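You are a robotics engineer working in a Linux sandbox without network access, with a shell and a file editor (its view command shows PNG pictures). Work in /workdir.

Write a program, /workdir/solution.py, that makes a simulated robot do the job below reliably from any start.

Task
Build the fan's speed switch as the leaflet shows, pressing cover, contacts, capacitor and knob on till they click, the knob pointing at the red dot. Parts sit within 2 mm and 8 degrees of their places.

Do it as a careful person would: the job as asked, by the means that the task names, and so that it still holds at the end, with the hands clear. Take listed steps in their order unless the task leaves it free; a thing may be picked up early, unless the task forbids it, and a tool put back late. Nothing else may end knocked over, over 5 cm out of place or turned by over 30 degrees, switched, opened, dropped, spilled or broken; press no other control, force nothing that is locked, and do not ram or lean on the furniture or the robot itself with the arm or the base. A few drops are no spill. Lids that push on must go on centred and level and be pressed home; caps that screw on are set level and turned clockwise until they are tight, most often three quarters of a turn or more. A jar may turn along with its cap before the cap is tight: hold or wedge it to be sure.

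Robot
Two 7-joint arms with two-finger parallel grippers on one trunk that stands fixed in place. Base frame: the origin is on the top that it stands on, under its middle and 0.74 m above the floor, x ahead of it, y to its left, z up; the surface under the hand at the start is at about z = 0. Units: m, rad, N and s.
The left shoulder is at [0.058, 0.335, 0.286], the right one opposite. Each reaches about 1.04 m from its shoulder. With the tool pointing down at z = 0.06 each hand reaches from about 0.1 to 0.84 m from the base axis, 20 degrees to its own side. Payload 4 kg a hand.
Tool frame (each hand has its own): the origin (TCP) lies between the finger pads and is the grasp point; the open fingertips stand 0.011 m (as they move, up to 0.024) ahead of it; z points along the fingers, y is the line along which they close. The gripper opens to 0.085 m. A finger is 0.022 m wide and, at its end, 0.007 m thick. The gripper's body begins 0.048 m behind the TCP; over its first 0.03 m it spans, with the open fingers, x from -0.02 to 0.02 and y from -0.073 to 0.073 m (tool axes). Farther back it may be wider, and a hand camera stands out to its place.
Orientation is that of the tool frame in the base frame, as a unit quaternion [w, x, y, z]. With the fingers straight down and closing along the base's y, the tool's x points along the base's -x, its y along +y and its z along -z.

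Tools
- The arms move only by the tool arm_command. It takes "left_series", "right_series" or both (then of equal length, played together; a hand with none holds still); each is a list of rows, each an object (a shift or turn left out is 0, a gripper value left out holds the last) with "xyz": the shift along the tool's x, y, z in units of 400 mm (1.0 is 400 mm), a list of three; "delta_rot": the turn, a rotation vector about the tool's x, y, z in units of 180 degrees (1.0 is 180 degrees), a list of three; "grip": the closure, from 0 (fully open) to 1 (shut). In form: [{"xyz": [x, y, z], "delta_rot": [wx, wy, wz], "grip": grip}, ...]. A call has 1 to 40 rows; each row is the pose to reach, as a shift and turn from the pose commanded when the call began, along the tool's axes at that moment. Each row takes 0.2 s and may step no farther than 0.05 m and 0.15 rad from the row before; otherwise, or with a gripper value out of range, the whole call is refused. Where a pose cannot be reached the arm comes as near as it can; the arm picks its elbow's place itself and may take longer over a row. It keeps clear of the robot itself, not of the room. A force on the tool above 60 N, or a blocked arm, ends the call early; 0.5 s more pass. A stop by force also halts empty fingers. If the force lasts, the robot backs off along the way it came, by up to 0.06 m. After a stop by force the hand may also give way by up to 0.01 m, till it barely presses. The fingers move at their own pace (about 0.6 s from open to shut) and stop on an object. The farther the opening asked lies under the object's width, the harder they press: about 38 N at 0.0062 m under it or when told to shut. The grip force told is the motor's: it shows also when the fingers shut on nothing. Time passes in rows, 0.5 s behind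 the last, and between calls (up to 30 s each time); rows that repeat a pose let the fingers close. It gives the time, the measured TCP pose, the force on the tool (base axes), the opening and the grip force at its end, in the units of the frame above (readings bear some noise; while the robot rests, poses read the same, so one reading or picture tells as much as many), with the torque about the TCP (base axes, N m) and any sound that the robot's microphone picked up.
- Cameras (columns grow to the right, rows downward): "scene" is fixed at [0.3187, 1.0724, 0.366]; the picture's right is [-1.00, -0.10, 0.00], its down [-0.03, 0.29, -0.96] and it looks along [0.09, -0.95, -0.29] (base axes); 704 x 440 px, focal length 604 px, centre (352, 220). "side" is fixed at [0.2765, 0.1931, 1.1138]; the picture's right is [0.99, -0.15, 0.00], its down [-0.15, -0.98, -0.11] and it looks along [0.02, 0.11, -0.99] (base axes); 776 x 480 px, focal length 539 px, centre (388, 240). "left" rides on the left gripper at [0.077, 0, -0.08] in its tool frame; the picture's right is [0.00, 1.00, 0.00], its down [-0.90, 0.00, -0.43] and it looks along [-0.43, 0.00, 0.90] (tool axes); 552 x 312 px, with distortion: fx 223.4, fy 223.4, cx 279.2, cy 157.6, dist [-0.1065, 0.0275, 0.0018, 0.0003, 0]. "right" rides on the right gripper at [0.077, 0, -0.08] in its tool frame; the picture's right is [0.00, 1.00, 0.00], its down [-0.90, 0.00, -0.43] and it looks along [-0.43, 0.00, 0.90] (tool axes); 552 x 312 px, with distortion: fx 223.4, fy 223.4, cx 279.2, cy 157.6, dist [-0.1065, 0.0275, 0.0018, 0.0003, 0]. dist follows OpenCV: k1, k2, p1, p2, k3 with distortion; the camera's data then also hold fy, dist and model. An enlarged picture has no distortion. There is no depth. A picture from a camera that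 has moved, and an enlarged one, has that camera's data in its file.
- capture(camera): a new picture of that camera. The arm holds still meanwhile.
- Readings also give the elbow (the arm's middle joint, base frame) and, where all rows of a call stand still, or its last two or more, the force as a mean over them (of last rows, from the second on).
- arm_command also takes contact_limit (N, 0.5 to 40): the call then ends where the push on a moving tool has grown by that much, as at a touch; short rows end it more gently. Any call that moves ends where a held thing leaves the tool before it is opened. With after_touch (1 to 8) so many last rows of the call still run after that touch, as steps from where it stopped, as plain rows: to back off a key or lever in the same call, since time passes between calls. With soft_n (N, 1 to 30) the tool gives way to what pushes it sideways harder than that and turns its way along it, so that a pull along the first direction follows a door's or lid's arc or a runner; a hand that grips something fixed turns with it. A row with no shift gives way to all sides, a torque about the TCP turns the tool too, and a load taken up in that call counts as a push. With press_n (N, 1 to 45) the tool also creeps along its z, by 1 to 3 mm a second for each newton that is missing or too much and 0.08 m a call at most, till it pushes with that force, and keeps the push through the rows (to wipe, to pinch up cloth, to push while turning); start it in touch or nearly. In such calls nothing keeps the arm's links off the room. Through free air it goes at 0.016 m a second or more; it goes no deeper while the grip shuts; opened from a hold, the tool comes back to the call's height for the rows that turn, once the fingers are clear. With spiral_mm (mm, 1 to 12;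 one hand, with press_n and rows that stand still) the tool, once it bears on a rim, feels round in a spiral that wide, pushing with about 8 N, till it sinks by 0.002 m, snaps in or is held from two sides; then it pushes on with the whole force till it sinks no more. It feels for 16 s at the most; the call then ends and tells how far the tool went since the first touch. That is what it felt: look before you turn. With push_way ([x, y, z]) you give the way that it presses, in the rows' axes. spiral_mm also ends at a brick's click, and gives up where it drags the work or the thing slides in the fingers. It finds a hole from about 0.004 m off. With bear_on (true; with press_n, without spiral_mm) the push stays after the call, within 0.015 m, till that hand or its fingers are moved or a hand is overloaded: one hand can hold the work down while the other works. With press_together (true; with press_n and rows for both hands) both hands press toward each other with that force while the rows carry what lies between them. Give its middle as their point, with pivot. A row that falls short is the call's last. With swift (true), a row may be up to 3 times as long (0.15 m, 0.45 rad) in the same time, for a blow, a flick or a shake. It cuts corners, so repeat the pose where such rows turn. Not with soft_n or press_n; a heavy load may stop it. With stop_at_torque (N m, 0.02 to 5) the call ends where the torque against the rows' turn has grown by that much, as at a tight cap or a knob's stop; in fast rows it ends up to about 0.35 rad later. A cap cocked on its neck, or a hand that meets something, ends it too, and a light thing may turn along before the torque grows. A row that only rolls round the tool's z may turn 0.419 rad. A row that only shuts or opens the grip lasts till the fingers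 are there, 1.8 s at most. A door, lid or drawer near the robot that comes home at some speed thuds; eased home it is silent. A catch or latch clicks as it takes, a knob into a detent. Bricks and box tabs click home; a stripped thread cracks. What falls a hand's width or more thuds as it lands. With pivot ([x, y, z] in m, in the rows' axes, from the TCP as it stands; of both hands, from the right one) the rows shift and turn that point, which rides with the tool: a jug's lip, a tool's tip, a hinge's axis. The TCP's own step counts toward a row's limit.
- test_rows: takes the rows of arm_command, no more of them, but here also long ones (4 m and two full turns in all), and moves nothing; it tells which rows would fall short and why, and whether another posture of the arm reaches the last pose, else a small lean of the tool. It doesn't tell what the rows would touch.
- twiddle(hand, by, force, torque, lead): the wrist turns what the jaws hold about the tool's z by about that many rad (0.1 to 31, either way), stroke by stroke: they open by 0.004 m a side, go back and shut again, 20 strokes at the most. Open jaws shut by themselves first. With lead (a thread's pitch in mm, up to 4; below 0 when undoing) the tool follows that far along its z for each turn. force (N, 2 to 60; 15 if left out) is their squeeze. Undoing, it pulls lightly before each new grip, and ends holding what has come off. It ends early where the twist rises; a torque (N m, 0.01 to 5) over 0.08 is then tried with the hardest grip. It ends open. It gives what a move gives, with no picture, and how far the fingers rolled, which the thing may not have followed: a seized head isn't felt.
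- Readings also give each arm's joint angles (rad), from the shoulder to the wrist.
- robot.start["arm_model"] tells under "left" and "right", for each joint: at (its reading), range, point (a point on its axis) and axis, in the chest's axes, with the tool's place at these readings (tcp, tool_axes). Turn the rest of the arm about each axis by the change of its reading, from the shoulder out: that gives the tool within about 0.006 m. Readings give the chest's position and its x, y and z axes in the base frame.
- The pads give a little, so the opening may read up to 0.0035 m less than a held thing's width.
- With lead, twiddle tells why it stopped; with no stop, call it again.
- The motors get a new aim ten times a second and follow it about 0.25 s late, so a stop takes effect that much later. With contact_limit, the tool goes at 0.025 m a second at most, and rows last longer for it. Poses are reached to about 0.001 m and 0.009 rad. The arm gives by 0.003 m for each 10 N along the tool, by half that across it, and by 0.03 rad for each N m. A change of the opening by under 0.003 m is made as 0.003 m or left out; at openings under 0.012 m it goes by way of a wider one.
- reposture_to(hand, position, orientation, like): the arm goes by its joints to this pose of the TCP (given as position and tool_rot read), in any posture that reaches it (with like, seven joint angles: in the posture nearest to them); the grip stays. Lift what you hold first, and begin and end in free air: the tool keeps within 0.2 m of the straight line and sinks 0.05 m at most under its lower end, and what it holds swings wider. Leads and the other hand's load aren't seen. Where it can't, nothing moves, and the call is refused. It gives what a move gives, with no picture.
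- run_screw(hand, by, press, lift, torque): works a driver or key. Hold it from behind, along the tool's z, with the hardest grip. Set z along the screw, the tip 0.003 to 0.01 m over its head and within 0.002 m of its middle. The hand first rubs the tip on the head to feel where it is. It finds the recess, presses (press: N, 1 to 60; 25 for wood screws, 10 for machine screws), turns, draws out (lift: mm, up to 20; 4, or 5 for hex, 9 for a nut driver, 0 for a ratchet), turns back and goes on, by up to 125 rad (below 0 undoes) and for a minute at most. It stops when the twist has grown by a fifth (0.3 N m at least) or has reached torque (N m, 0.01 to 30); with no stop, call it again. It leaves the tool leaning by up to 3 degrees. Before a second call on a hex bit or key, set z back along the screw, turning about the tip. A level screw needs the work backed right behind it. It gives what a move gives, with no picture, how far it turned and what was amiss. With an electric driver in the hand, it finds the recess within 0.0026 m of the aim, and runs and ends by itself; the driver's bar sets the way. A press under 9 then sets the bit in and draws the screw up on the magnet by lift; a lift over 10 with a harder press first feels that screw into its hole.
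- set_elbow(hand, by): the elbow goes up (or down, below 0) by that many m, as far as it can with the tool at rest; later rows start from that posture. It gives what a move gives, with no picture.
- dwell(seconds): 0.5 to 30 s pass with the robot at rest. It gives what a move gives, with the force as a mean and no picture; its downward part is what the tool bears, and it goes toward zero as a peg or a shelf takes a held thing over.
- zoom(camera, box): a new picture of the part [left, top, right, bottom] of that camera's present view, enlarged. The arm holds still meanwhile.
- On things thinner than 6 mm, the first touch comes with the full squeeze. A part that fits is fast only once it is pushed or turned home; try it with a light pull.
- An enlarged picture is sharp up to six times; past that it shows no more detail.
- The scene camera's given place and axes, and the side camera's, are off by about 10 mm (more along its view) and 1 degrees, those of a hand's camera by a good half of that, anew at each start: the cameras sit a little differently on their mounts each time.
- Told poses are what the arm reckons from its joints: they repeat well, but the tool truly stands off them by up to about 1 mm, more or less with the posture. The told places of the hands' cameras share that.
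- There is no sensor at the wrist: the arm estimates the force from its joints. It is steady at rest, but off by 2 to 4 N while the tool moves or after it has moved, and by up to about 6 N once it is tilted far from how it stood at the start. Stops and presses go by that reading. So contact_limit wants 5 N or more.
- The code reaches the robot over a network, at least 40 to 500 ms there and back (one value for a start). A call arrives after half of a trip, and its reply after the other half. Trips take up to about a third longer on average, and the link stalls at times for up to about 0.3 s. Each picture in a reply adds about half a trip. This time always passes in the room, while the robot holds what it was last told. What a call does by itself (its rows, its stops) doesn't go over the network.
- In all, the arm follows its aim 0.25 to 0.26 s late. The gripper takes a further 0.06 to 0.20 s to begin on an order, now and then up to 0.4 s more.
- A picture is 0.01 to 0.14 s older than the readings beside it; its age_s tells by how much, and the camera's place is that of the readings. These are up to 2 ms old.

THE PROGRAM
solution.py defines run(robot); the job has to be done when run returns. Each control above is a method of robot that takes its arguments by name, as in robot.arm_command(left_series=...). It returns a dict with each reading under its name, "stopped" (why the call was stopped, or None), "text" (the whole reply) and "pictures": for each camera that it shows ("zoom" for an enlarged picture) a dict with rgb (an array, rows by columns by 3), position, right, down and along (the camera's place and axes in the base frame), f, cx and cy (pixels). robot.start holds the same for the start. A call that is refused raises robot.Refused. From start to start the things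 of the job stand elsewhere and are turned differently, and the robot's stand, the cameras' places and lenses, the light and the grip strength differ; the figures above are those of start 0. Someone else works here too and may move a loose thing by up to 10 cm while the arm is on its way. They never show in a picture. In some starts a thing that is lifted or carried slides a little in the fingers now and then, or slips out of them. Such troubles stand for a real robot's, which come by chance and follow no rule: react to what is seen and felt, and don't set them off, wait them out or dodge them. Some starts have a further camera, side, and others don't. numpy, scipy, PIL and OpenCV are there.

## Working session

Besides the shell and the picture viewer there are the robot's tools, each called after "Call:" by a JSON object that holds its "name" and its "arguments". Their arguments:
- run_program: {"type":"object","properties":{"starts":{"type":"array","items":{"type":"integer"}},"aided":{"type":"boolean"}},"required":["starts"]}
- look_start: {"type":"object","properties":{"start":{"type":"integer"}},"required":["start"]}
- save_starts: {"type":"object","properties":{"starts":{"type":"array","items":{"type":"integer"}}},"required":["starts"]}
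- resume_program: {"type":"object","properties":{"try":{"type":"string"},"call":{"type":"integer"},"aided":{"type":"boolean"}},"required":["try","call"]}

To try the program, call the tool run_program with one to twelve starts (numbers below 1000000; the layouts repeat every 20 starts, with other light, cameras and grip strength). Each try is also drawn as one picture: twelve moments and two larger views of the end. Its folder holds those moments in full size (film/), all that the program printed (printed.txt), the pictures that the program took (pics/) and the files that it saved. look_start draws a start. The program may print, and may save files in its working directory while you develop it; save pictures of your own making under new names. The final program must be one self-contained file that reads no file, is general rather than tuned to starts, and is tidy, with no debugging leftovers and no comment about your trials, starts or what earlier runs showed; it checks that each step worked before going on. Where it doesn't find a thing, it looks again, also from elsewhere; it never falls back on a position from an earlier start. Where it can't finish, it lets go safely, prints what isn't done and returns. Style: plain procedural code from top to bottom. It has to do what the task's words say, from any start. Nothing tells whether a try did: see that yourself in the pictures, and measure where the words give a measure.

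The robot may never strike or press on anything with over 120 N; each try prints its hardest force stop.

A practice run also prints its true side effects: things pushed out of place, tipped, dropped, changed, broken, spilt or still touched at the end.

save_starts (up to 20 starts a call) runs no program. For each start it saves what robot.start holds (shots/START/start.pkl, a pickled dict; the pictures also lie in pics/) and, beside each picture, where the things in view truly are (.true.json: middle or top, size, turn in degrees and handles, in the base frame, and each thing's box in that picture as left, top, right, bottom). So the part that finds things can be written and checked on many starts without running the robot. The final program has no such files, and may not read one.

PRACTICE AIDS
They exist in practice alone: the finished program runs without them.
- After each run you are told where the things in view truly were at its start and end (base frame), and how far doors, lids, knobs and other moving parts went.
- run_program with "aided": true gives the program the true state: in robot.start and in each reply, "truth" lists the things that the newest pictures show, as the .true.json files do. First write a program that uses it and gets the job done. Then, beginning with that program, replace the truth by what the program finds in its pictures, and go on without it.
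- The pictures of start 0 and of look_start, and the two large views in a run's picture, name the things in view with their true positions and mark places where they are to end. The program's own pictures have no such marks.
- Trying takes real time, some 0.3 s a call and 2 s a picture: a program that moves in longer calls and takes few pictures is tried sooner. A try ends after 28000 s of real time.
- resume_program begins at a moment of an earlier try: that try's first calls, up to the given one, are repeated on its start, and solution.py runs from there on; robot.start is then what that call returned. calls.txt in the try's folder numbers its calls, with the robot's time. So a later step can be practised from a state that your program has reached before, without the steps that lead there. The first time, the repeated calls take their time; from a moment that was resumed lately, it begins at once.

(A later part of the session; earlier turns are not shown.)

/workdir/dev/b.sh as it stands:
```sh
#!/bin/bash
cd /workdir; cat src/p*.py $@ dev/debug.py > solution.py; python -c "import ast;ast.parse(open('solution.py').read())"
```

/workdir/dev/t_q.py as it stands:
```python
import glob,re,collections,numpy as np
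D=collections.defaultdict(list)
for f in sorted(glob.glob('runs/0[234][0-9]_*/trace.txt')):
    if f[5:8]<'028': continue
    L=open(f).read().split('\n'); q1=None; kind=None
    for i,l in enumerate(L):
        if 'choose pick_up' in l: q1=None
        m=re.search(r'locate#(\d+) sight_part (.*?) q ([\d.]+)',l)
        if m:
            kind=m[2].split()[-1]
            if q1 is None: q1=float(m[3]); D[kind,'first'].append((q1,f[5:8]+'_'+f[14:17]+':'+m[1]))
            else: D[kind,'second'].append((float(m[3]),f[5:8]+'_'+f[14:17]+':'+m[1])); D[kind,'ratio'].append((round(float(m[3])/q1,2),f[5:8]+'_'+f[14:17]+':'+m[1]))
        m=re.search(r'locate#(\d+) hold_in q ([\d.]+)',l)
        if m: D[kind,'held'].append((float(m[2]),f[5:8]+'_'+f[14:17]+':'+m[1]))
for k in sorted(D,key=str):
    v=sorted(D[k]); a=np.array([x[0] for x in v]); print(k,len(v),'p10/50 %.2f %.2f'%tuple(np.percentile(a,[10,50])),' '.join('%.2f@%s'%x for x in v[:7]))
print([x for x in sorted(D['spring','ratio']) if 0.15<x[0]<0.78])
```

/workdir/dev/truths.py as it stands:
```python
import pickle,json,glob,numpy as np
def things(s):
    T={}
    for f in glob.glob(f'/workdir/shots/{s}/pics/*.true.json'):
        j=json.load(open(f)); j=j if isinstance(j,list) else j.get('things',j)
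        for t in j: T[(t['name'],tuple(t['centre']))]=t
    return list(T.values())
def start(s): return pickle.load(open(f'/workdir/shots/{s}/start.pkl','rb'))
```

```bash
cd /workdir; python dev/t_q.py | grep ratio | cut -c1-230; cat src/p*.py > solution.py; python -c "import ast;ast.parse(open('solution.py').read())"; python -m pyflakes solution.py 2>&1 | head
```

```text
('bar', 'ratio') 69 p10/50 0.88 0.96 0.10@034_470:8 0.11@044_514:13 0.12@039_484:8 0.57@044_501:14 0.77@039_485:19 0.83@039_485:29 0.85@039_485:11
('capacitor', 'ratio') 61 p10/50 0.96 1.07 0.20@034_465:105 0.78@044_518:243 0.90@028_454:96 0.93@043_502:180 0.94@043_514:302 0.95@039_494:112 0.96@033_459:107
('contact', 'ratio') 172 p10/50 0.88 0.94 0.76@044_502:158 0.83@028_443:84 0.85@033_459:86 0.85@033_459:91 0.85@033_467:97 0.86@028_448:77 0.86@028_459:90
('cover', 'ratio') 70 p10/50 0.97 0.99 0.41@034_463:73 0.95@032_441:78 0.96@034_470:76 0.97@028_448:63 0.97@033_445:73 0.97@033_467:73 0.97@034_460:73
('key', 'ratio') 244 p10/50 0.98 1.01 0.88@039_494:58 0.92@043_502:90 0.93@039_481:44 0.93@039_498:54 0.93@043_518:54 0.94@028_454:49 0.95@043_518:61
('knob', 'ratio') 70 p10/50 0.90 0.97 0.04@034_460:110 0.05@039_480:113 0.88@034_471:113 0.89@034_466:113 0.89@042_500:234 0.90@033_462:113 0.90@034_465:116
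('spring', 'ratio') 244 p10/50 0.80 0.89 0.03@028_441:14 0.03@040_518:8 0.06@034_476:16 0.09@033_477:16 0.11@034_473:16 0.15@040_500:15 0.19@042_501:28
python3.13: No module named pyflakes
```

```bash
cd /workdir; dev/b.sh; wc -l solution.py
```

```text
2111 solution.py
```

Call:
{"name": "run_program", "arguments": {"starts": [541,542,544,545,547,548,550,554,557,558,559,540]}}

```text
start 541: the program ran to its end; ended at 683 s after 394 calls; force stops 0; side effects: none; picture: runs/045_start541/film.png
truly, at the start (base frame, m): weighted fan foot middle [0.232, -0.088, 0.025], turned -101.0 degrees; key spring middle [0.155, 0.219, 0.011], turned -88.0 degrees; red switch key middle [0.219, 0.133, 0.017], turned -88.0 degrees; key spring middle [0.156, 0.175, 0.011], turned -88.0 degrees; white switch key middle [0.217, 0.221, 0.017], turned -88.0 degrees; key spring middle [0.157, 0.131, 0.011], turned -88.0 degrees; yellow switch key middle [0.221, 0.089, 0.017], turned -88.0 degrees; key spring middle [0.159, 0.087, 0.011], turned -88.0 degrees; blue switch key middle [0.218, 0.177, 0.017], turned -88.0 degrees; latch bar middle [0.291, 0.158, 0.012], turned -88.0 degrees; contact block middle [0.168, -0.269, 0.016], turned -90.0 degrees; contact block middle [0.168, -0.325, 0.016], turned -90.0 degrees; contact block middle [0.168, -0.381, 0.016], turned -90.0 degrees; switch cover middle [0.3, -0.325, 0.014], turned -90.0 degrees; capacitor middle [0.224, -0.281, 0.019], turned -90.0 degrees; timer knob middle [0.224, -0.369, 0.013], turned -90.0 degrees
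truly, at the end (base frame, m): weighted fan foot middle [0.232, -0.088, 0.025], turned -101.0 degrees; key spring middle [0.192, -0.068, 0.031], turned -42.0 degrees; red switch key middle [0.196, -0.042, 0.05], turned -100.0 degrees; white switch key middle [0.192, -0.067, 0.05], turned -101.0 degrees; yellow switch key middle [0.187, -0.093, 0.05], turned -101.0 degrees; blue switch key middle [0.182, -0.119, 0.05], turned -101.0 degrees; latch bar middle [0.213, -0.084, 0.032], turned -101.0 degrees; contact block middle [0.237, -0.129, 0.036], turned -100.0 degrees; contact block middle [0.242, -0.103, 0.036], turned -101.0 degrees; contact block middle [0.246, -0.078, 0.036], turned -100.0 degrees; switch cover middle [0.197, -0.082, 0.034], turned -101.0 degrees; capacitor middle [0.292, -0.042, 0.039], turned -100.0 degrees; timer knob middle [0.273, -0.155, 0.034], turned -99.0 degrees; contact tray middle [0.24, -0.325, 0.006], turned -90.0 degrees; switch leaflet middle [0.529, -0.075, 0.133], turned -85.0 degrees; key tray middle [0.229, 0.156, 0.006], turned -88.0 degrees
Trying again: the knob is not to be made out in the fingers.
The speed switch is built.

start 542: the program ran to its end; ended at 563 s after 360 calls; force stops 0; side effects: none; picture: runs/045_start542/film.png
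truly, at the start (base frame, m): weighted fan foot middle [0.382, 0.209, 0.025], turned -143.0 degrees; key spring middle [0.573, 0.455, 0.011], turned -136.0 degrees; red switch key middle [0.554, 0.349, 0.017], turned -136.0 degrees; key spring middle [0.542, 0.425, 0.011], turned -136.0 degrees; white switch key middle [0.617, 0.411, 0.017], turned -136.0 degrees; key spring middle [0.51, 0.394, 0.011], turned -136.0 degrees; yellow switch key middle [0.522, 0.319, 0.017], turned -136.0 degrees; key spring middle [0.479, 0.363, 0.011], turned -136.0 degrees; blue switch key middle [0.585, 0.38, 0.017], turned -136.0 degrees; latch bar middle [0.62, 0.313, 0.012], turned -136.0 degrees; contact block middle [0.217, 0.114, 0.016], turned -137.0 degrees; contact block middle [0.177, 0.076, 0.016], turned -137.0 degrees; contact block middle [0.136, 0.037, 0.016], turned -137.0 degrees; switch cover middle [0.267, -0.02, 0.014], turned -137.0 degrees; capacitor middle [0.247, 0.065, 0.019], turned -137.0 degrees; timer knob middle [0.183, 0.005, 0.013], turned -137.0 degrees
truly, at the end (base frame, m): weighted fan foot middle [0.382, 0.208, 0.025], turned -143.0 degrees; key spring middle [0.324, 0.219, 0.031], turned -104.0 degrees; red switch key middle [0.387, 0.266, 0.05], turned -143.0 degrees; key spring middle [0.346, 0.235, 0.031], turned -100.0 degrees; white switch key middle [0.366, 0.251, 0.05], turned -143.0 degrees; key spring middle [0.366, 0.251, 0.031], turned -102.0 degrees; yellow switch key middle [0.345, 0.235, 0.05], turned -142.0 degrees; key spring middle [0.387, 0.267, 0.031], turned -100.0 degrees; blue switch key middle [0.325, 0.22, 0.05], turned -143.0 degrees; latch bar middle [0.37, 0.224, 0.032], turned -143.0 degrees; contact block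 middle [0.358, 0.175, 0.036], turned -143.0 degrees; contact block middle [0.4, 0.206, 0.036], turned -143.0 degrees; contact block middle [0.379, 0.191, 0.036], turned -143.0 degrees; switch cover middle [0.36, 0.237, 0.034], turned -143.0 degrees; capacitor middle [0.457, 0.202, 0.038], turned -143.0 degrees; timer knob middle [0.368, 0.132, 0.034], turned -142.0 degrees
The speed switch is built.

start 544: the program ran to its end; ended at 585 s after 371 calls; force stops 0; side effects: none; picture: runs/045_start544/film.png
truly, at the start (base frame, m): weighted fan foot middle [0.214, -0.085, 0.025], turned -84.0 degrees; key spring middle [0.153, 0.223, 0.011], turned -86.0 degrees; red switch key middle [0.221, 0.139, 0.017], turned -86.0 degrees; key spring middle [0.156, 0.179, 0.011], turned -86.0 degrees; white switch key middle [0.215, 0.227, 0.017], turned -86.0 degrees; key spring middle [0.159, 0.135, 0.011], turned -86.0 degrees; yellow switch key middle [0.224, 0.096, 0.017], turned -86.0 degrees; key spring middle [0.162, 0.091, 0.011], turned -86.0 degrees; blue switch key middle [0.218, 0.183, 0.017], turned -86.0 degrees; latch bar middle [0.291, 0.166, 0.012], turned -86.0 degrees; contact block middle [0.173, -0.262, 0.016], turned -91.0 degrees; contact block middle [0.172, -0.318, 0.016], turned -91.0 degrees; contact block middle [0.172, -0.374, 0.016], turned -91.0 degrees; switch cover middle [0.304, -0.32, 0.014], turned -91.0 degrees; capacitor middle [0.229, -0.275, 0.019], turned -91.0 degrees; timer knob middle [0.228, -0.363, 0.013], turned -91.0 degrees
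truly, at the end (base frame, m): weighted fan foot middle [0.214, -0.085, 0.025], turned -84.0 degrees; red switch key middle [0.167, -0.051, 0.05], turned -84.0 degrees; white switch key middle [0.17, -0.077, 0.05], turned -84.0 degrees; yellow switch key middle [0.172, -0.102, 0.05], turned -84.0 degrees; blue switch key middle [0.175, -0.128, 0.05], turned -84.0 degrees; latch bar middle [0.195, -0.087, 0.032], turned -84.0 degrees; contact block middle [0.228, -0.096, 0.036], turned -84.0 degrees; contact block middle [0.225, -0.071, 0.036], turned -84.0 degrees; contact block middle [0.23, -0.122, 0.036], turned -83.0 degrees; switch cover middle [0.179, -0.088, 0.034], turned -84.0 degrees; capacitor middle [0.258, -0.024, 0.038], turned -84.0 degrees; timer knob middle [0.272, -0.137, 0.034], turned -84.0 degrees; contact tray middle [0.244, -0.319, 0.006], turned -91.0 degrees; switch leaflet middle [0.515, -0.079, 0.133], turned -90.0 degrees; key tray middle [0.229, 0.162, 0.006], turned -86.0 degrees
The speed switch is built.

start 545: the program ran to its end; ended at 506 s after 351 calls; force stops 0; side effects: none; picture: runs/045_start545/film.png
truly, at the start (base frame, m): weighted fan foot middle [0.393, 0.215, 0.025], turned -133.0 degrees; key spring middle [0.558, 0.462, 0.011], turned -135.0 degrees; red switch key middle [0.54, 0.356, 0.017], turned -135.0 degrees; key spring middle [0.527, 0.431, 0.011], turned -135.0 degrees; white switch key middle [0.602, 0.418, 0.017], turned -135.0 degrees; key spring middle [0.496, 0.4, 0.011], turned -135.0 degrees; yellow switch key middle [0.508, 0.325, 0.017], turned -135.0 degrees; key spring middle [0.465, 0.368, 0.011], turned -135.0 degrees; blue switch key middle [0.571, 0.387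, 0.017], turned -135.0 degrees; latch bar middle [0.606, 0.32, 0.012], turned -135.0 degrees; contact block middle [0.229, 0.109, 0.016], turned -135.0 degrees; contact block middle [0.19, 0.07, 0.016], turned -135.0 degrees; contact block middle [0.151, 0.03, 0.016], turned -135.0 degrees; switch cover middle [0.284, -0.023, 0.014], turned -135.0 degrees; capacitor middle [0.261, 0.062, 0.019], turned -135.0 degrees; timer knob middle [0.199, -0.001, 0.013], turned -135.0 degrees
truly, at the end (base frame, m): weighted fan foot middle [0.393, 0.215, 0.025], turned -133.0 degrees; key spring middle [0.352, 0.235, 0.031], turned -92.0 degrees; red switch key middle [0.388, 0.273, 0.05], turned -134.0 degrees; key spring middle [0.335, 0.216, 0.031], turned -84.0 degrees; white switch key middle [0.37, 0.254, 0.05], turned -133.0 degrees; key spring middle [0.37, 0.255, 0.031], turned -96.0 degrees; yellow switch key middle [0.352, 0.235, 0.05], turned -134.0 degrees; key spring middle [0.388, 0.273, 0.031], turned -86.0 degrees; blue switch key middle [0.334, 0.216, 0.05], turned -133.0 degrees; latch bar middle [0.378, 0.228, 0.032], turned -133.0 degrees; contact block middle [0.393, 0.197, 0.036], turned -134.0 degrees; contact block middle [0.375, 0.178, 0.036], turned -134.0 degrees; contact block middle [0.411, 0.216, 0.036], turned -134.0 degrees; switch cover middle [0.367, 0.239, 0.034], turned -133.0 degrees; capacitor middle [0.468, 0.221, 0.039], turned -134.0 degrees; timer knob middle [0.391, 0.137, 0.034], turned -133.0 degrees
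The speed switch is built.

start 547: the program ran to its end; ended at 515 s after 361 calls; force stops 0; side effects: none; picture: runs/045_start547/film.png
truly, at the start (base frame, m): weighted fan foot middle [0.398, 0.205, 0.025], turned -130.0 degrees; key spring middle [0.552, 0.479, 0.011], turned -137.0 degrees; red switch key middle [0.53, 0.374, 0.017], turned -137.0 degrees; key spring middle [0.52, 0.449, 0.011], turned -137.0 degrees; white switch key middle [0.594, 0.434, 0.017], turned -137.0 degrees; key spring middle [0.488, 0.419, 0.011], turned -137.0 degrees; yellow switch key middle [0.498, 0.344, 0.017], turned -137.0 degrees; key spring middle [0.456, 0.389, 0.011], turned -137.0 degrees; blue switch key middle [0.562, 0.404, 0.017], turned -137.0 degrees; latch bar middle [0.595, 0.337, 0.012], turned -137.0 degrees; contact block middle [0.195, 0.136, 0.016], turned -130.0 degrees; contact block middle [0.159, 0.093, 0.016], turned -130.0 degrees; contact block middle [0.123, 0.051, 0.016], turned -130.0 degrees; switch cover middle [0.26, 0.008, 0.014], turned -130.0 degrees; capacitor middle [0.23, 0.091, 0.019], turned -130.0 degrees; timer knob middle [0.173, 0.024, 0.013], turned -130.0 degrees
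truly, at the end (base frame, m): weighted fan foot middle [0.398, 0.205, 0.025], turned -130.0 degrees; key spring middle [0.339, 0.203, 0.031], turned -114.0 degrees; red switch key middle [0.389, 0.263, 0.05], turned -130.0 degrees; key spring middle [0.356, 0.223, 0.031], turned -84.0 degrees; white switch key middle [0.373, 0.243, 0.05], turned -130.0 degrees; key spring middle [0.389, 0.262, 0.031], turned -84.0 degrees; yellow switch key middle [0.356, 0.223, 0.05], turned -130.0 degrees; key spring middle [0.373, 0.243, 0.031], turned -87.0 degrees; blue switch key middle [0.339, 0.203, 0.05], turned -130.0 degrees; latch bar middle [0.383, 0.218, 0.032], turned -130.0 degrees; contact block middle [0.416, 0.207, 0.036], turned -129.0 degrees; contact block middle [0.399, 0.187, 0.036], turned -131.0 degrees; contact block middle [0.382, 0.167, 0.036], turned -130.0 degrees; switch cover middle [0.37, 0.228, 0.034], turned -130.0 degrees; capacitor middle [0.472, 0.216, 0.038], turned -129.0 degrees; timer knob middle [0.401, 0.127, 0.034], turned -129.0 degrees
The speed switch is built.

start 548: the program ran to its end; ended at 560 s after 348 calls; force stops 0; side effects: none; picture: runs/045_start548/film.png
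truly, at the start (base frame, m): weighted fan foot middle [0.379, 0.209, 0.025], turned -148.0 degrees; key spring middle [0.548, 0.474, 0.011], turned -136.0 degrees; red switch key middle [0.528, 0.368, 0.017], turned -136.0 degrees; key spring middle [0.516, 0.444, 0.011], turned -136.0 degrees; white switch key middle [0.591, 0.43, 0.017], turned -136.0 degrees; key spring middle [0.485, 0.413, 0.011], turned -136.0 degrees; yellow switch key middle [0.496, 0.338, 0.017], turned -136.0 degrees; key spring middle [0.453, 0.382, 0.011], turned -136.0 degrees; blue switch key middle [0.559, 0.399, 0.017], turned -136.0 degrees; latch bar middle [0.594, 0.332, 0.012], turned -136.0 degrees; contact block middle [0.206, 0.122, 0.016], turned -135.0 degrees; contact block middle [0.167, 0.082, 0.016], turned -135.0 degrees; contact block middle [0.127, 0.043, 0.016], turned -135.0 degrees; switch cover middle [0.26, -0.01, 0.014], turned -135.0 degrees; capacitor middle [0.237, 0.074, 0.019], turned -135.0 degrees; timer knob middle [0.176, 0.012, 0.013], turned -135.0 degrees
truly, at the end (base frame, m): weighted fan foot middle [0.379, 0.209, 0.025], turned -148.0 degrees; key spring middle [0.345, 0.239, 0.031], turned -130.0 degrees; red switch key middle [0.389, 0.267, 0.05], turned -148.0 degrees; key spring middle [0.323, 0.225, 0.031], turned -108.0 degrees; white switch key middle [0.367, 0.252, 0.05], turned -148.0 degrees; key spring middle [0.389, 0.266, 0.031], turned -107.0 degrees; yellow switch key middle [0.345, 0.238, 0.05], turned -148.0 degrees; key spring middle [0.367, 0.252, 0.031], turned -109.0 degrees; blue switch key middle [0.323, 0.225, 0.05], turned -147.0 degrees; latch bar middle [0.369, 0.225, 0.032], turned -148.0 degrees; contact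 block middle [0.353, 0.178, 0.036], turned -149.0 degrees; contact block middle [0.397, 0.206, 0.036], turned -148.0 degrees; contact block middle [0.375, 0.191, 0.036], turned -147.0 degrees; switch cover middle [0.36, 0.239, 0.034], turned -148.0 degrees; capacitor middle [0.453, 0.196, 0.039], turned -148.0 degrees; timer knob middle [0.358, 0.134, 0.034], turned -147.0 degrees
The speed switch is built.

start 550: the program ran to its end; ended at 521 s after 366 calls; force stops 0; side effects: none; picture: runs/045_start550/film.png
truly, at the start (base frame, m): weighted fan foot middle [0.364, 0.243, 0.025], turned -133.0 degrees; key spring middle [0.551, 0.478, 0.011], turned -136.0 degrees; red switch key middle [0.53, 0.372, 0.017], turned -136.0 degrees; key spring middle [0.519, 0.447, 0.011], turned -136.0 degrees; white switch key middle [0.594, 0.433, 0.017], turned -136.0 degrees; key spring middle [0.487, 0.417, 0.011], turned -136.0 degrees; yellow switch key middle [0.498, 0.342, 0.017], turned -136.0 degrees; key spring middle [0.456, 0.386, 0.011], turned -136.0 degrees; blue switch key middle [0.562, 0.402, 0.017], turned -136.0 degrees; latch bar middle [0.596, 0.335, 0.012], turned -136.0 degrees; contact block middle [0.229, 0.137, 0.016], turned -141.0 degrees; contact block middle [0.185, 0.101, 0.016], turned -141.0 degrees; contact block middle [0.141, 0.066, 0.016], turned -141.0 degrees; switch cover middle [0.268, -0.001, 0.014], turned -141.0 degrees; capacitor middle [0.254, 0.085, 0.019], turned -141.0 degrees; timer knob middle [0.186, 0.03, 0.013], turned -141.0 degrees
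truly, at the end (base frame, m): weighted fan foot middle [0.364, 0.243, 0.025], turned -133.0 degrees; key spring middle [0.305, 0.244, 0.031], turned -123.0 degrees; red switch key middle [0.358, 0.302, 0.05], turned -133.0 degrees; key spring middle [0.358, 0.302, 0.031], turned -87.0 degrees; white switch key middle [0.341, 0.283, 0.05], turned -133.0 degrees; key spring middle [0.341, 0.282, 0.031], turned -90.0 degrees; yellow switch key middle [0.323, 0.263, 0.05], turned -133.0 degrees; key spring middle [0.323, 0.263, 0.031], turned -93.0 degrees; blue switch key middle [0.305, 0.244, 0.05], turned -133.0 degrees; latch bar middle [0.349, 0.257, 0.032], turned -132.0 degrees; contact block middle [0.364, 0.226, 0.036], turned -132.0 degrees; contact block middle [0.347, 0.206, 0.036], turned -133.0 degrees; contact block middle [0.382, 0.245, 0.036], turned -133.0 degrees; switch cover middle [0.338, 0.268, 0.034], turned -133.0 degrees; capacitor middle [0.439, 0.251, 0.039], turned -133.0 degrees; timer knob middle [0.363, 0.165, 0.034], turned -132.0 degrees
Trying again: the latch bar is not where it was.
The speed switch is built.

start 554: the program ran to its end; ended at 639 s after 381 calls; force stops 0; side effects: none; picture: runs/045_start554/film.png
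truly, at the start (base frame, m): weighted fan foot middle [0.187, 0.129, 0.025], turned -89.0 degrees; red switch key middle [0.251, 0.34, 0.017], turned -92.0 degrees; key spring middle [0.19, 0.386, 0.011], turned -92.0 degrees; white switch key middle [0.253, 0.428, 0.017], turned -92.0 degrees; key spring middle [0.189, 0.342, 0.011], turned -92.0 degrees; yellow switch key middle [0.25, 0.296, 0.017], turned -92.0 degrees; key spring middle [0.188, 0.298, 0.011], turned -92.0 degrees; blue switch key middle [0.252, 0.384, 0.017], turned -92.0 degrees; latch bar middle [0.324, 0.36, 0.012], turned -92.0 degrees; contact block middle [0.161, -0.069, 0.016], turned -94.0 degrees; contact block middle [0.157, -0.125, 0.016], turned -94.0 degrees; contact block middle [0.153, -0.181, 0.016], turned -94.0 degrees; switch cover middle [0.289, -0.134, 0.014], turned -94.0 degrees; capacitor middle [0.216, -0.085, 0.019], turned -94.0 degrees; timer knob middle [0.21, -0.173, 0.013], turned -94.0 degrees; switch leaflet middle [0.499, 0.124, 0.133], turned -92.0 degrees
truly, at the end (base frame, m): weighted fan foot middle [0.187, 0.129, 0.025], turned -89.0 degrees; key spring middle [0.144, 0.115, 0.031], turned -91.0 degrees; red switch key middle [0.142, 0.167, 0.05], turned -89.0 degrees; key spring middle [0.143, 0.141, 0.031], turned -89.0 degrees; white switch key middle [0.143, 0.141, 0.05], turned -89.0 degrees; key spring middle [0.142, 0.168, 0.031], turned -59.0 degrees; yellow switch key middle [0.143, 0.115, 0.05], turned -89.0 degrees; key spring middle [0.144, 0.089, 0.031], turned -63.0 degrees; blue switch key middle [0.144, 0.089, 0.05], turned -90.0 degrees; latch bar middle [0.168, 0.128, 0.032], turned -89.0 degrees; contact block middle [0.2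, 0.116, 0.036], turned -90.0 degrees; contact block middle [0.2, 0.09, 0.036], turned -90.0 degrees; contact block middle [0.199, 0.142, 0.036], turned -89.0 degrees; switch cover middle [0.151, 0.128, 0.034], turned -89.0 degrees; capacitor middle [0.236, 0.186, 0.038], turned -89.0 degrees; timer knob middle [0.241, 0.072, 0.034], turned -90.0 degrees
The speed switch is built.

start 557: the program ran to its end; ended at 544 s after 366 calls; force stops 0; side effects: none; picture: runs/045_start557/film.png
truly, at the start (base frame, m): weighted fan foot middle [0.232, -0.101, 0.025], turned -87.0 degrees; key spring middle [0.156, 0.215, 0.011], turned -88.0 degrees; red switch key middle [0.221, 0.129, 0.017], turned -88.0 degrees; key spring middle [0.157, 0.171, 0.011], turned -88.0 degrees; white switch key middle [0.218, 0.217, 0.017], turned -88.0 degrees; key spring middle [0.159, 0.127, 0.011], turned -88.0 degrees; yellow switch key middle [0.222, 0.085, 0.017], turned -88.0 degrees; key spring middle [0.161, 0.083, 0.011], turned -88.0 degrees; blue switch key middle [0.219, 0.173, 0.017], turned -88.0 degrees; latch bar middle [0.292, 0.154, 0.012], turned -88.0 degrees; contact block middle [0.168, -0.269, 0.016], turned -90.0 degrees; contact block middle [0.168, -0.325, 0.016], turned -90.0 degrees; contact block middle [0.168, -0.381, 0.016], turned -90.0 degrees; switch cover middle [0.3, -0.325, 0.014], turned -90.0 degrees; capacitor middle [0.224, -0.281, 0.019], turned -90.0 degrees; timer knob middle [0.224, -0.369, 0.013], turned -90.0 degrees
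truly, at the end (base frame, m): weighted fan foot middle [0.232, -0.101, 0.025], turned -87.0 degrees; key spring middle [0.188, -0.09, 0.031], turned -57.0 degrees; red switch key middle [0.186, -0.064, 0.05], turned -87.0 degrees; key spring middle [0.187, -0.064, 0.031], turned -57.0 degrees; white switch key middle [0.188, -0.09, 0.05], turned -87.0 degrees; key spring middle [0.19, -0.116, 0.031], turned -86.0 degrees; yellow switch key middle [0.189, -0.116, 0.05], turned -87.0 degrees; key spring middle [0.19, -0.142, 0.031], turned -87.0 degrees; blue switch key middle [0.191, -0.142, 0.05], turned -87.0 degrees; latch bar middle [0.213, -0.102, 0.032], turned -87.0 degrees; contact block middle [0.246, -0.139, 0.036], turned -88.0 degrees; contact block middle [0.244, -0.087, 0.036], turned -88.0 degrees; contact block middle [0.245, -0.113, 0.036], turned -88.0 degrees; switch cover middle [0.196, -0.103, 0.034], turned -87.0 degrees; capacitor middle [0.279, -0.042, 0.039], turned -87.0 degrees; timer knob middle [0.287, -0.156, 0.034], turned -86.0 degrees
The speed switch is built.

start 558: the program ran to its end; ended at 545 s after 375 calls; force stops 0; side effects: none; picture: runs/045_start558/film.png
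truly, at the start (base frame, m): weighted fan foot middle [0.368, -0.184, 0.025], turned -56.0 degrees; key spring middle [0.127, 0.005, 0.011], turned -44.0 degrees; red switch key middle [0.234, -0.011, 0.017], turned -44.0 degrees; key spring middle [0.159, -0.026, 0.011], turned -44.0 degrees; white switch key middle [0.17, 0.05, 0.017], turned -44.0 degrees; key spring middle [0.191, -0.056, 0.011], turned -44.0 degrees; yellow switch key middle [0.266, -0.041, 0.017], turned -44.0 degrees; key spring middle [0.223, -0.086, 0.011], turned -44.0 degrees; blue switch key middle [0.202, 0.019, 0.017], turned -44.0 degrees; latch bar middle [0.267, 0.056, 0.012], turned -44.0 degrees; contact block middle [0.447, -0.357, 0.016], turned -46.0 degrees; contact block middle [0.486, -0.397, 0.016], turned -46.0 degrees; contact block middle [0.525, -0.437, 0.016], turned -46.0 degrees; switch cover middle [0.581, -0.305, 0.014], turned -46.0 degrees; capacitor middle [0.496, -0.326, 0.019], turned -46.0 degrees; timer knob middle [0.557, -0.39, 0.013], turned -46.0 degrees
truly, at the end (base frame, m): weighted fan foot middle [0.368, -0.184, 0.025], turned -56.0 degrees; key spring middle [0.354, -0.241, 0.031], turned 169.0 degrees; red switch key middle [0.31, -0.177, 0.05], turned -55.0 degrees; key spring middle [0.31, -0.177, 0.031], turned -158.0 degrees; white switch key middle [0.324, -0.198, 0.05], turned -56.0 degrees; key spring middle [0.324, -0.198, 0.031], turned -167.0 degrees; yellow switch key middle [0.339, -0.22, 0.05], turned -56.0 degrees; key spring middle [0.339, -0.22, 0.031], turned -160.0 degrees; blue switch key middle [0.354, -0.241, 0.05], turned -56.0 degrees; latch bar middle [0.351, -0.195, 0.032], turned -56.0 degrees; contact block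 middle [0.4, -0.21, 0.036], turned -56.0 degrees; contact block middle [0.385, -0.188, 0.036], turned -56.0 degrees; contact block middle [0.37, -0.167, 0.036], turned -56.0 degrees; switch cover middle [0.338, -0.204, 0.034], turned -56.0 degrees; capacitor middle [0.377, -0.11, 0.039], turned -56.0 degrees; timer knob middle [0.443, -0.203, 0.034], turned -55.0 degrees
Trying again: the latch bar is not where it was.
The speed switch is built.

start 559: the program ran to its end; ended at 542 s after 382 calls; force stops 0; side effects: none; picture: runs/045_start559/film.png
truly, at the start (base frame, m): weighted fan foot middle [0.188, 0.124, 0.025], turned -99.0 degrees; key spring middle [0.185, 0.429, 0.011], turned -90.0 degrees; red switch key middle [0.247, 0.341, 0.017], turned -90.0 degrees; key spring middle [0.185, 0.385, 0.011], turned -90.0 degrees; white switch key middle [0.247, 0.429, 0.017], turned -90.0 degrees; key spring middle [0.185, 0.341, 0.011], turned -90.0 degrees; yellow switch key middle [0.247, 0.297, 0.017], turned -90.0 degrees; key spring middle [0.185, 0.297, 0.011], turned -90.0 degrees; blue switch key middle [0.247, 0.385, 0.017], turned -90.0 degrees; latch bar middle [0.319, 0.363, 0.012], turned -90.0 degrees; contact block middle [0.167, -0.068, 0.016], turned -88.0 degrees; contact block middle [0.169, -0.124, 0.016], turned -88.0 degrees; contact block middle [0.171, -0.18, 0.016], turned -88.0 degrees; switch cover middle [0.301, -0.119, 0.014], turned -88.0 degrees; capacitor middle [0.223, -0.078, 0.019], turned -88.0 degrees; timer knob middle [0.226, -0.166, 0.013], turned -88.0 degrees
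truly, at the end (base frame, m): weighted fan foot middle [0.188, 0.124, 0.025], turned -99.0 degrees; key spring middle [0.138, 0.093, 0.031], turned -96.0 degrees; red switch key middle [0.151, 0.169, 0.05], turned -99.0 degrees; key spring middle [0.15, 0.169, 0.031], turned -100.0 degrees; white switch key middle [0.146, 0.143, 0.05], turned -99.0 degrees; key spring middle [0.147, 0.143, 0.031], turned -100.0 degrees; yellow switch key middle [0.142, 0.118, 0.05], turned -100.0 degrees; key spring middle [0.142, 0.118, 0.031], turned -72.0 degrees; blue switch key middle [0.138, 0.092, 0.05], turned -100.0 degrees; latch bar middle [0.168, 0.127, 0.032], turned -99.0 degrees; contact block middle [0.197, 0.109, 0.036], turned -100.0 degrees; contact block middle [0.202, 0.135, 0.036], turned -100.0 degrees; contact block middle [0.193, 0.083, 0.036], turned -99.0 degrees; switch cover middle [0.152, 0.129, 0.034], turned -99.0 degrees; capacitor middle [0.246, 0.171, 0.038], turned -99.0 degrees; timer knob middle [0.23, 0.058, 0.034], turned -98.0 degrees
The speed switch is built.

start 540: the program ran to its end; ended at 475 s after 352 calls; force stops 0; side effects: none; picture: runs/045_start540/film.png
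truly, at the start (base frame, m): weighted fan foot middle [0.346, 0.22, 0.025], turned -131.0 degrees; key spring middle [0.536, 0.464, 0.011], turned -118.0 degrees; red switch key middle [0.549, 0.357, 0.017], turned -118.0 degrees; key spring middle [0.515, 0.426, 0.011], turned -118.0 degrees; white switch key middle [0.59, 0.435, 0.017], turned -118.0 degrees; key spring middle [0.494, 0.387, 0.011], turned -118.0 degrees; yellow switch key middle [0.528, 0.319, 0.017], turned -118.0 degrees; key spring middle [0.473, 0.348, 0.011], turned -118.0 degrees; blue switch key middle [0.57, 0.396, 0.017], turned -118.0 degrees; latch bar middle [0.622, 0.343, 0.012], turned -118.0 degrees; contact block middle [0.211, 0.115, 0.016], turned -135.0 degrees; contact block middle [0.172, 0.076, 0.016], turned -135.0 degrees; contact block middle [0.132, 0.036, 0.016], turned -135.0 degrees; switch cover middle [0.265, -0.018, 0.014], turned -135.0 degrees; capacitor middle [0.243, 0.067, 0.019], turned -135.0 degrees; timer knob middle [0.18, 0.005, 0.013], turned -135.0 degrees
truly, at the end (base frame, m): weighted fan foot middle [0.346, 0.22, 0.025], turned -131.0 degrees; key spring middle [0.304, 0.239, 0.031], turned -96.0 degrees; red switch key middle [0.338, 0.278, 0.05], turned -131.0 degrees; key spring middle [0.288, 0.22, 0.031], turned -66.0 degrees; white switch key middle [0.321, 0.259, 0.05], turned -130.0 degrees; key spring middle [0.321, 0.259, 0.031], turned -66.0 degrees; yellow switch key middle [0.304, 0.239, 0.05], turned -131.0 degrees; key spring middle [0.338, 0.279, 0.031], turned -68.0 degrees; blue switch key middle [0.287, 0.219, 0.05], turned -131.0 degrees; latch bar middle [0.331, 0.233, 0.032], turned -131.0 degrees; contact block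 middle [0.364, 0.222, 0.036], turned -131.0 degrees; contact block middle [0.33, 0.183, 0.036], turned -131.0 degrees; contact block middle [0.347, 0.202, 0.036], turned -131.0 degrees; switch cover middle [0.319, 0.244, 0.034], turned -131.0 degrees; capacitor middle [0.42, 0.23, 0.039], turned -131.0 degrees; timer knob middle [0.348, 0.142, 0.034], turned -131.0 degrees
The speed switch is built.
```

```bash
cd /workdir; awk '/===== 14/,0' runs/045_start541/trace.txt | grep -v "send" | cut -c1-170 | head -50; cat dev/show.py | head -30
```

```text
===== 14 knob t 569.8 call 326
  choose pick_up left cost 0.1 gap 43 lean [-0.  0.] rolls [ 0.03 -0.33] 0.8s
  locate#114 sight_part knob q 0.66 d [ 0.5 -0.2 -0.1  0.  -0.  -4.9] 0.1s
  pointer pointed sight_part -0.1 deg
  locate#115 sight_part knob q 0.69 d [ -0.2  -0.5   0.1  -0.    0.1 -37.8] 0.1s
  pointer pointed sight_part 2.5 deg
  locate#116 sight_foot FITTINGS q 0.81 d [-0.7 -1.3 -0.6 -0.1 -0.1 -0.4] 0.1s
  locate#117 hold_in q 0.28
  locate#118 hold_in q 0.26
  locate#119 hold_in q 0.25
  locate#120 hold_in q 0.28
  locate#121 hold_in q 0.30
!!! TROUBLE sight_held the knob is not to be made out in the fingers
  hold [0. 0. 0.] [0. 0. 0.]
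   reposture_to  [-0.309, 0.054, 0.154, 2.192, -0.009, 0.895, -0.01] [0.081, 0.3421, 0.706] None 613.6
  mosaic#122 [ 224.3 -369.1   32. ]
  parts [('knob', [225.2, -368.2, 3.5], -91, 0.72)] 0.7s
  odd truth []
  choose pick_up left cost 4.1 gap 43 lean [0. 0.] rolls [ 0.02 -0.32] 3.9s
  locate#123 sight_part knob q 0.68 d [ 0.4 -1.6  0.  -0.   0.  12.6] 0.1s
  pointer pointed sight_part -0.5 deg
  locate#124 sight_part knob q 0.70 d [  0.    0.6  -0.2  -0.   -0.  -13.4] 0.1s
  pointer pointed sight_part 1.2 deg
   set_elbow 0.09999999999999998 [1.051, 0.73, -0.182, 1.496, 0.155, 0.929, 0.202] [0.2039, 0.0899, 0.5999] None 643.5
  locate#125 sight_foot FITTINGS q 0.83 d [ 0.8 -0.2 -0.  -0.  -0.2  1.8] 0.1s
  locate#126 hold_in q 0.76
  pointer pointed sight_held -0.2 deg
  hold [-0.5  0.   0.6] [-2.2 -1.4  3.6]
  locate#127 sight_foot FITTINGS q 0.79 d [-0.4  0.3 -0.2 -0.  -0.1 -1.5] 0.1s
  out [ 0.6  0.6  2.  -4.6 -2.6 -2.9] True False
  out [ 0.6  0.6  2.  -4.6 -2.6 -2.9] True False
  locate#128 sight_foot FITTINGS q 0.84 d [ 0.2 -0.1  0.3 -0.   0.1  0.3] 0.1s
  locate#129 aim_knob knob q 0.72 d [ 0.3  0.6  2.2 -0.1  0.1  0. ] 0.1s
  pointer aim_knob make_fast 0.2 deg
  locate#130 sits_right knob q 0.69 d [  0.    0.1   1.8 -26.2  10.6   9.1] 0.1s
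  locate#131 sits_right knob q 0.76 d [ 0.8  0.7  2.9 -1.2  0.4  4.2] 0.2s
  pointer pointed sits_right -0.2 deg
  sits True
  choose press_home left cost 0.4 gap 0 lean [0. 0.] rolls [-0.58] 0.7s
  locate#132 sight_foot FITTINGS q 0.84 d [-0.2 -0.1 -0.1 -0.   0.1 -0.3] 0.1s
  locate#133 sight_foot FITTINGS q 0.80 d [ 0.1  0.6  0.2  0.  -0.2  1.5] 0.1s
  locate#134 sits_right red key q 0.95 d [-0.   0.1 -0.  -7.7  1.1  6.6] 0.0s
  locate#135 sits_right red key q 0.96 d [0.  0.3 0.1 0.4 4.  1.3] 0.1s
  sits True
  locate#136 sits_right white key q 0.82 d [-0.   0.1  0.2 -9.7 -0.4  3.9] 0.0s
  locate#137 sits_right white key q 0.83 d [-0.3  0.2  0.1 -2.6  6.4  0.5] 0.1s
  sits True
  locate#138 sits_right yellow key q 0.90 d [-0.   0.   0.2 -8.1 -5.4  6.8] 0.0s
  locate#139 sits_right yellow key q 0.90 d [-0.2  0.2  0.   0.6 -1.6  1.5] 0.1s
  sits True
exec(open('/workdir/dev/lib.py').read())
# show.py cols scale run:idx,idx ... [raw]
cols=int(sys.argv[1]); k=float(sys.argv[2]); raw='raw' in sys.argv; ims=[]
for a in sys.argv[3:]:
    if a=='raw': continue
    run,idx=a.split(':'); L=load(run)
    idx=[i for i,l in enumerate(L) if l['tag']==idx] if idx[0].isalpha() else eval('['+idx+']')
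    for i in idx:
        l=L[i]; im=draw(l['view'],l['shape'],l['T'],l['others'],k=k) if l['shape'] is not None and not raw else cv2.resize(l['view']['rgb'][...,::-1],None,fx=k,fy=k,interpolation=cv2.INTER_AREA if k<1 else cv2.INTER_CUBIC)
        ims.append(label(im,f"{run}:{i} {l['tag']} {l['q']:.2f}"))
tile(ims,cols)
```

```bash
cd /workdir; for s in 550 558; do echo $s; grep -v send runs/045_start$s/trace.txt | awk '/===== 0/,/===== 1/' | cut -c1-200 | head -24; done
```

```text
550
===== 0 latch bar t 39.1 call 33
  mosaic#6 [552.1 385.1   3.5]
  parts [('red key', [530.7, 372.5, 3.5], 44, 0.81), ('blue key', [562.4, 402.9, 3.5], 44, 0.81), ('yellow key', [498.9, 342.1, 3.5], 43, 0.8), ('white key', [594.2, 433.2, 3.5], 44, 0.74), ('spring',
  odd truth []
  choose pick_up left cost 1.0 gap 14 lean [0. 0.] rolls [0.75 1.07] 9.1s
   set_elbow 0.09999999999999998 [0.182, 0.754, 0.34, 1.478, -0.286, 0.96, -0.524] [0.346, 0.2829, 0.591] None 59.2
  locate#7 sight_part latch bar q 0.76 d [ 0.1  0.  -0.  -0.   0.  -0.1] 0.1s
  locate#8 sight_part latch bar q 0.54 d [ 4.2 -1.2  0.  -0.  -0.   2.7] 0.2s
!!! TROUBLE sight_part the latch bar is not where it was
  mosaic#9 [595.9 336.    3.5]
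  parts [('blue key', [562.2, 403.2, 3.5], 43, 0.83), ('red key', [530.6, 373.0, 3.5], 43, 0.82), ('white key', [593.9, 433.7, 3.5], 44, 0.81), ('yellow key', [498.9, 342.7, 3.4], 44, 0.76), ('spring'
  odd truth []
  choose pick_up left cost 1.0 gap 14 lean [ 0. -0.] rolls [0.79 1.07] 5.5s
  locate#10 sight_part latch bar q 0.76 d [ 0.8  0.   0.  -0.   0.  -0.6] 0.1s
  locate#11 sight_part latch bar q 0.70 d [ 0.2  0.3 -0.   0.   0.1 -1.8] 0.1s
  locate#12 sight_foot FITTINGS q 0.77 d [ 0.2 -0.1 -0.3 -0.1  0.1  0.5] 0.1s
  locate#13 hold_in q 0.78
  hold [-0.3 -0.1  0.6] [ 6.5 -0.1  3. ]
  locate#14 sight_foot FITTINGS q 0.73 d [ 0.1 -0.  -0.1  0.1 -0.  -1.9] 0.1s
  out [ 0.2 -0.1 -0.6  1.7 -1.5  2.1] True False
  out [ 0.2 -0.1 -0.6  1.7 -1.5  2.1] True False
   set_elbow 0.09999999999999998 [0.661, 0.375, 0.661, 2.316, -0.44, 0.562, -2.058] [0.189, 0.2382, 0.6758] None 100.5
  locate#15 sight_foot FITTINGS q 0.79 d [-0.4 -0.3 -0.3 -0.   0.   0.3] 0.1s
  locate#16 sits_right latch bar q 0.71 d [-0.   0.  -0.3 -2.   5.9  7.3] 0.0s
558
===== 0 latch bar t 42.9 call 37
  mosaic#6 [223.4  14.    3.5]
  parts [('red key', [233.7, -10.5, 3.5], 136, 0.87), ('yellow key', [265.4, -40.9, 3.5], 137, 0.86), ('blue key', [202.0, 19.9, 3.5], 136, 0.84), ('white key', [170.3, 50.2, 3.5], 136, 0.81), ('sprin
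  odd truth []
  choose pick_up right cost 1.3 gap 14 lean [-0. -0.] rolls [1.29 1.74] 7.1s
  locate#7 sight_part latch bar q 0.79 d [-0.1  0.3 -0.  -0.   0.  10.4] 0.1s
  locate#8 sight_part latch bar q 0.08 d [ 6.8  1.6  0.   0.   0.  61.5] 0.1s
!!! TROUBLE sight_part the latch bar is not where it was
  mosaic#9 [267.5  56.4   3.5]
  parts [('red key', [233.5, -11.1, 3.5], 137, 0.86), ('blue key', [201.8, 19.1, 3.5], 136, 0.86), ('spring', [158.9, -25.8, 3.5], 0, 0.84), ('spring', [190.8, -55.9, 3.5], 0, 0.81), ('yellow key', [2
  odd truth []
  choose pick_up right cost 1.3 gap 14 lean [0. 0.] rolls [1.07 1.74] 8.2s
  locate#10 sight_part latch bar q 0.80 d [-0.4  0.6 -0.  -0.   0.   6.7] 0.1s
  locate#11 sight_part latch bar q 0.79 d [ 0.4  0.1 -0.  -0.  -0.   1.6] 0.1s
  locate#12 sight_foot FITTINGS q 0.82 d [ 0.2 -0.1 -0.4 -0.1 -0.1 -1. ] 0.2s
  locate#13 hold_in q 0.84
  hold [0.2 0.2 0.1] [-0.3 -2.3 -0.6]
  locate#14 sight_foot FITTINGS q 0.78 d [ 0.2 -0.   0.3  0.1 -0.   0.3] 0.1s
  out [-0.2  0.3 -0.4  2.  -1.3 -3. ] True False
  out [-0.2  0.3 -0.4  2.  -1.3 -3. ] True False
  locate#15 sight_foot FITTINGS q 0.84 d [-0.3 -0.2 -0.1 -0.   0.  -0. ] 0.1s
  locate#16 sits_right latch bar q 0.81 d [ -0.1   0.   -0.1 -24.1  -8.5   0. ] 0.0s
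  locate#17 sits_right latch bar q 0.84 d [ -0.3  -0.3  -0.6 -23.    2.6  -6.8] 0.1s
  sits True
```

```bash
cd /workdir; grep -h "  parts" runs/045_start550/trace.txt | head -2 | grep -o "('latch bar'[^)]*)"; grep -h "  parts" runs/045_start558/trace.txt | head -2 | grep -o "('latch bar'[^)]*)"; sed -n '/^def load/,/^def /p' dev/lib.py | head; python dev/show.py 3 0.8 045_start541:115,117,126 045_start550:7,8,11 2>&1 | tail -3; ls -la dev/m.png; awk '/===== 14/,/TROUBLE/' runs/045_start541/trace.txt | grep send | cut -c1-220
```

```text
('latch bar', [595.9, 336.0, 3.5], 44, 0.64)
('latch bar', [573.8, 316.8, 3.5], 44, 0.58)
('latch bar', [267.5, 56.4, 3.5], 136, 0.63)
('latch bar', [207.0, 53.3, 3.5], 131, 0.63)
def load(run):
    L=pickle.load(open(sorted(glob.glob(f'/workdir/runs/{run}/log.pkl') or glob.glob(f'/workdir/runs/{run}*/log.pkl'))[0],'rb'))
    sh=lambda n:FITTINGS if n=='FITTINGS' else FOOT if n=='FOOT' else KINDS[n]['shape']
    for l in L:
        v=l['view']; v['rgb']=cv2.imdecode(v['jpg'],1); retone(v); v['fingers']=(finger_shape(v['opening'],.4),v['tool'])
        l['name']=l['shape']; l['shape']=sh(l['shape']) if l['shape'] else None; l['others']=[v['fingers']]+[(sh(n),P) for n,P in l['others']]
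    return L
NAMES={'blue switch key':'blue key','red switch key':'red key','white switch key':'white key','yellow switch key':'yellow key','capacitor':'capacitor','contact block':'contact','key spring':'spring','latch bar':'latch bar','switch cover':'cover','timer knob':'knob'}
def true_parts(s):
-rw-r--r-- 1 agent agent 952974 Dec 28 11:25 dev/m.png
    send l pick_up 13 gap 0.0430  to [ 224.5 -368.5  100. ] err [ 1.2  0.4 -1. ] F [-1.5, -0.8, -1.2] op 0.0429 el [ 0.153 -0.063  0.405] 0.00 q7 -0.016  t 574.4
    send l pick_up 17  {'contact_limit': 10} to [ 224.3 -369.1   32. ] err [-0.2 -0.2 -0.3] F [-1.7, 0.1, 1.3] op 0.0429 el [ 0.152 -0.067  0.389] 0.00 q7 -0.002  t 579.2
    send l pick_up 2 gap 0.0000  to [ 224.3 -369.1   32. ] err [ 0.  -0.3  0.2] F [-1.1, -0.3, 1.7] op 0.0307 el [ 0.152 -0.067  0.39 ] 0.00 q7 -0.002  t 581.4
    send l hover 13   to [ 273.8 -155.4  103.3] err [0.2 0.8 0.1] F [-2.3, -0.9, 0.5] op 0.0307 el [0.167 0.074 0.602] 0.00 q7 0.368  t 585.0
    send l hover 10  {'contact_limit': 10} to [ 272.6 -154.4   69.9] err [ 0.1 -0.3 -0.7] F [-1.9, -0.2, 0.5] op 0.0307 el [0.174 0.06  0.588] 0.00 q7 0.367  t 588.4
```

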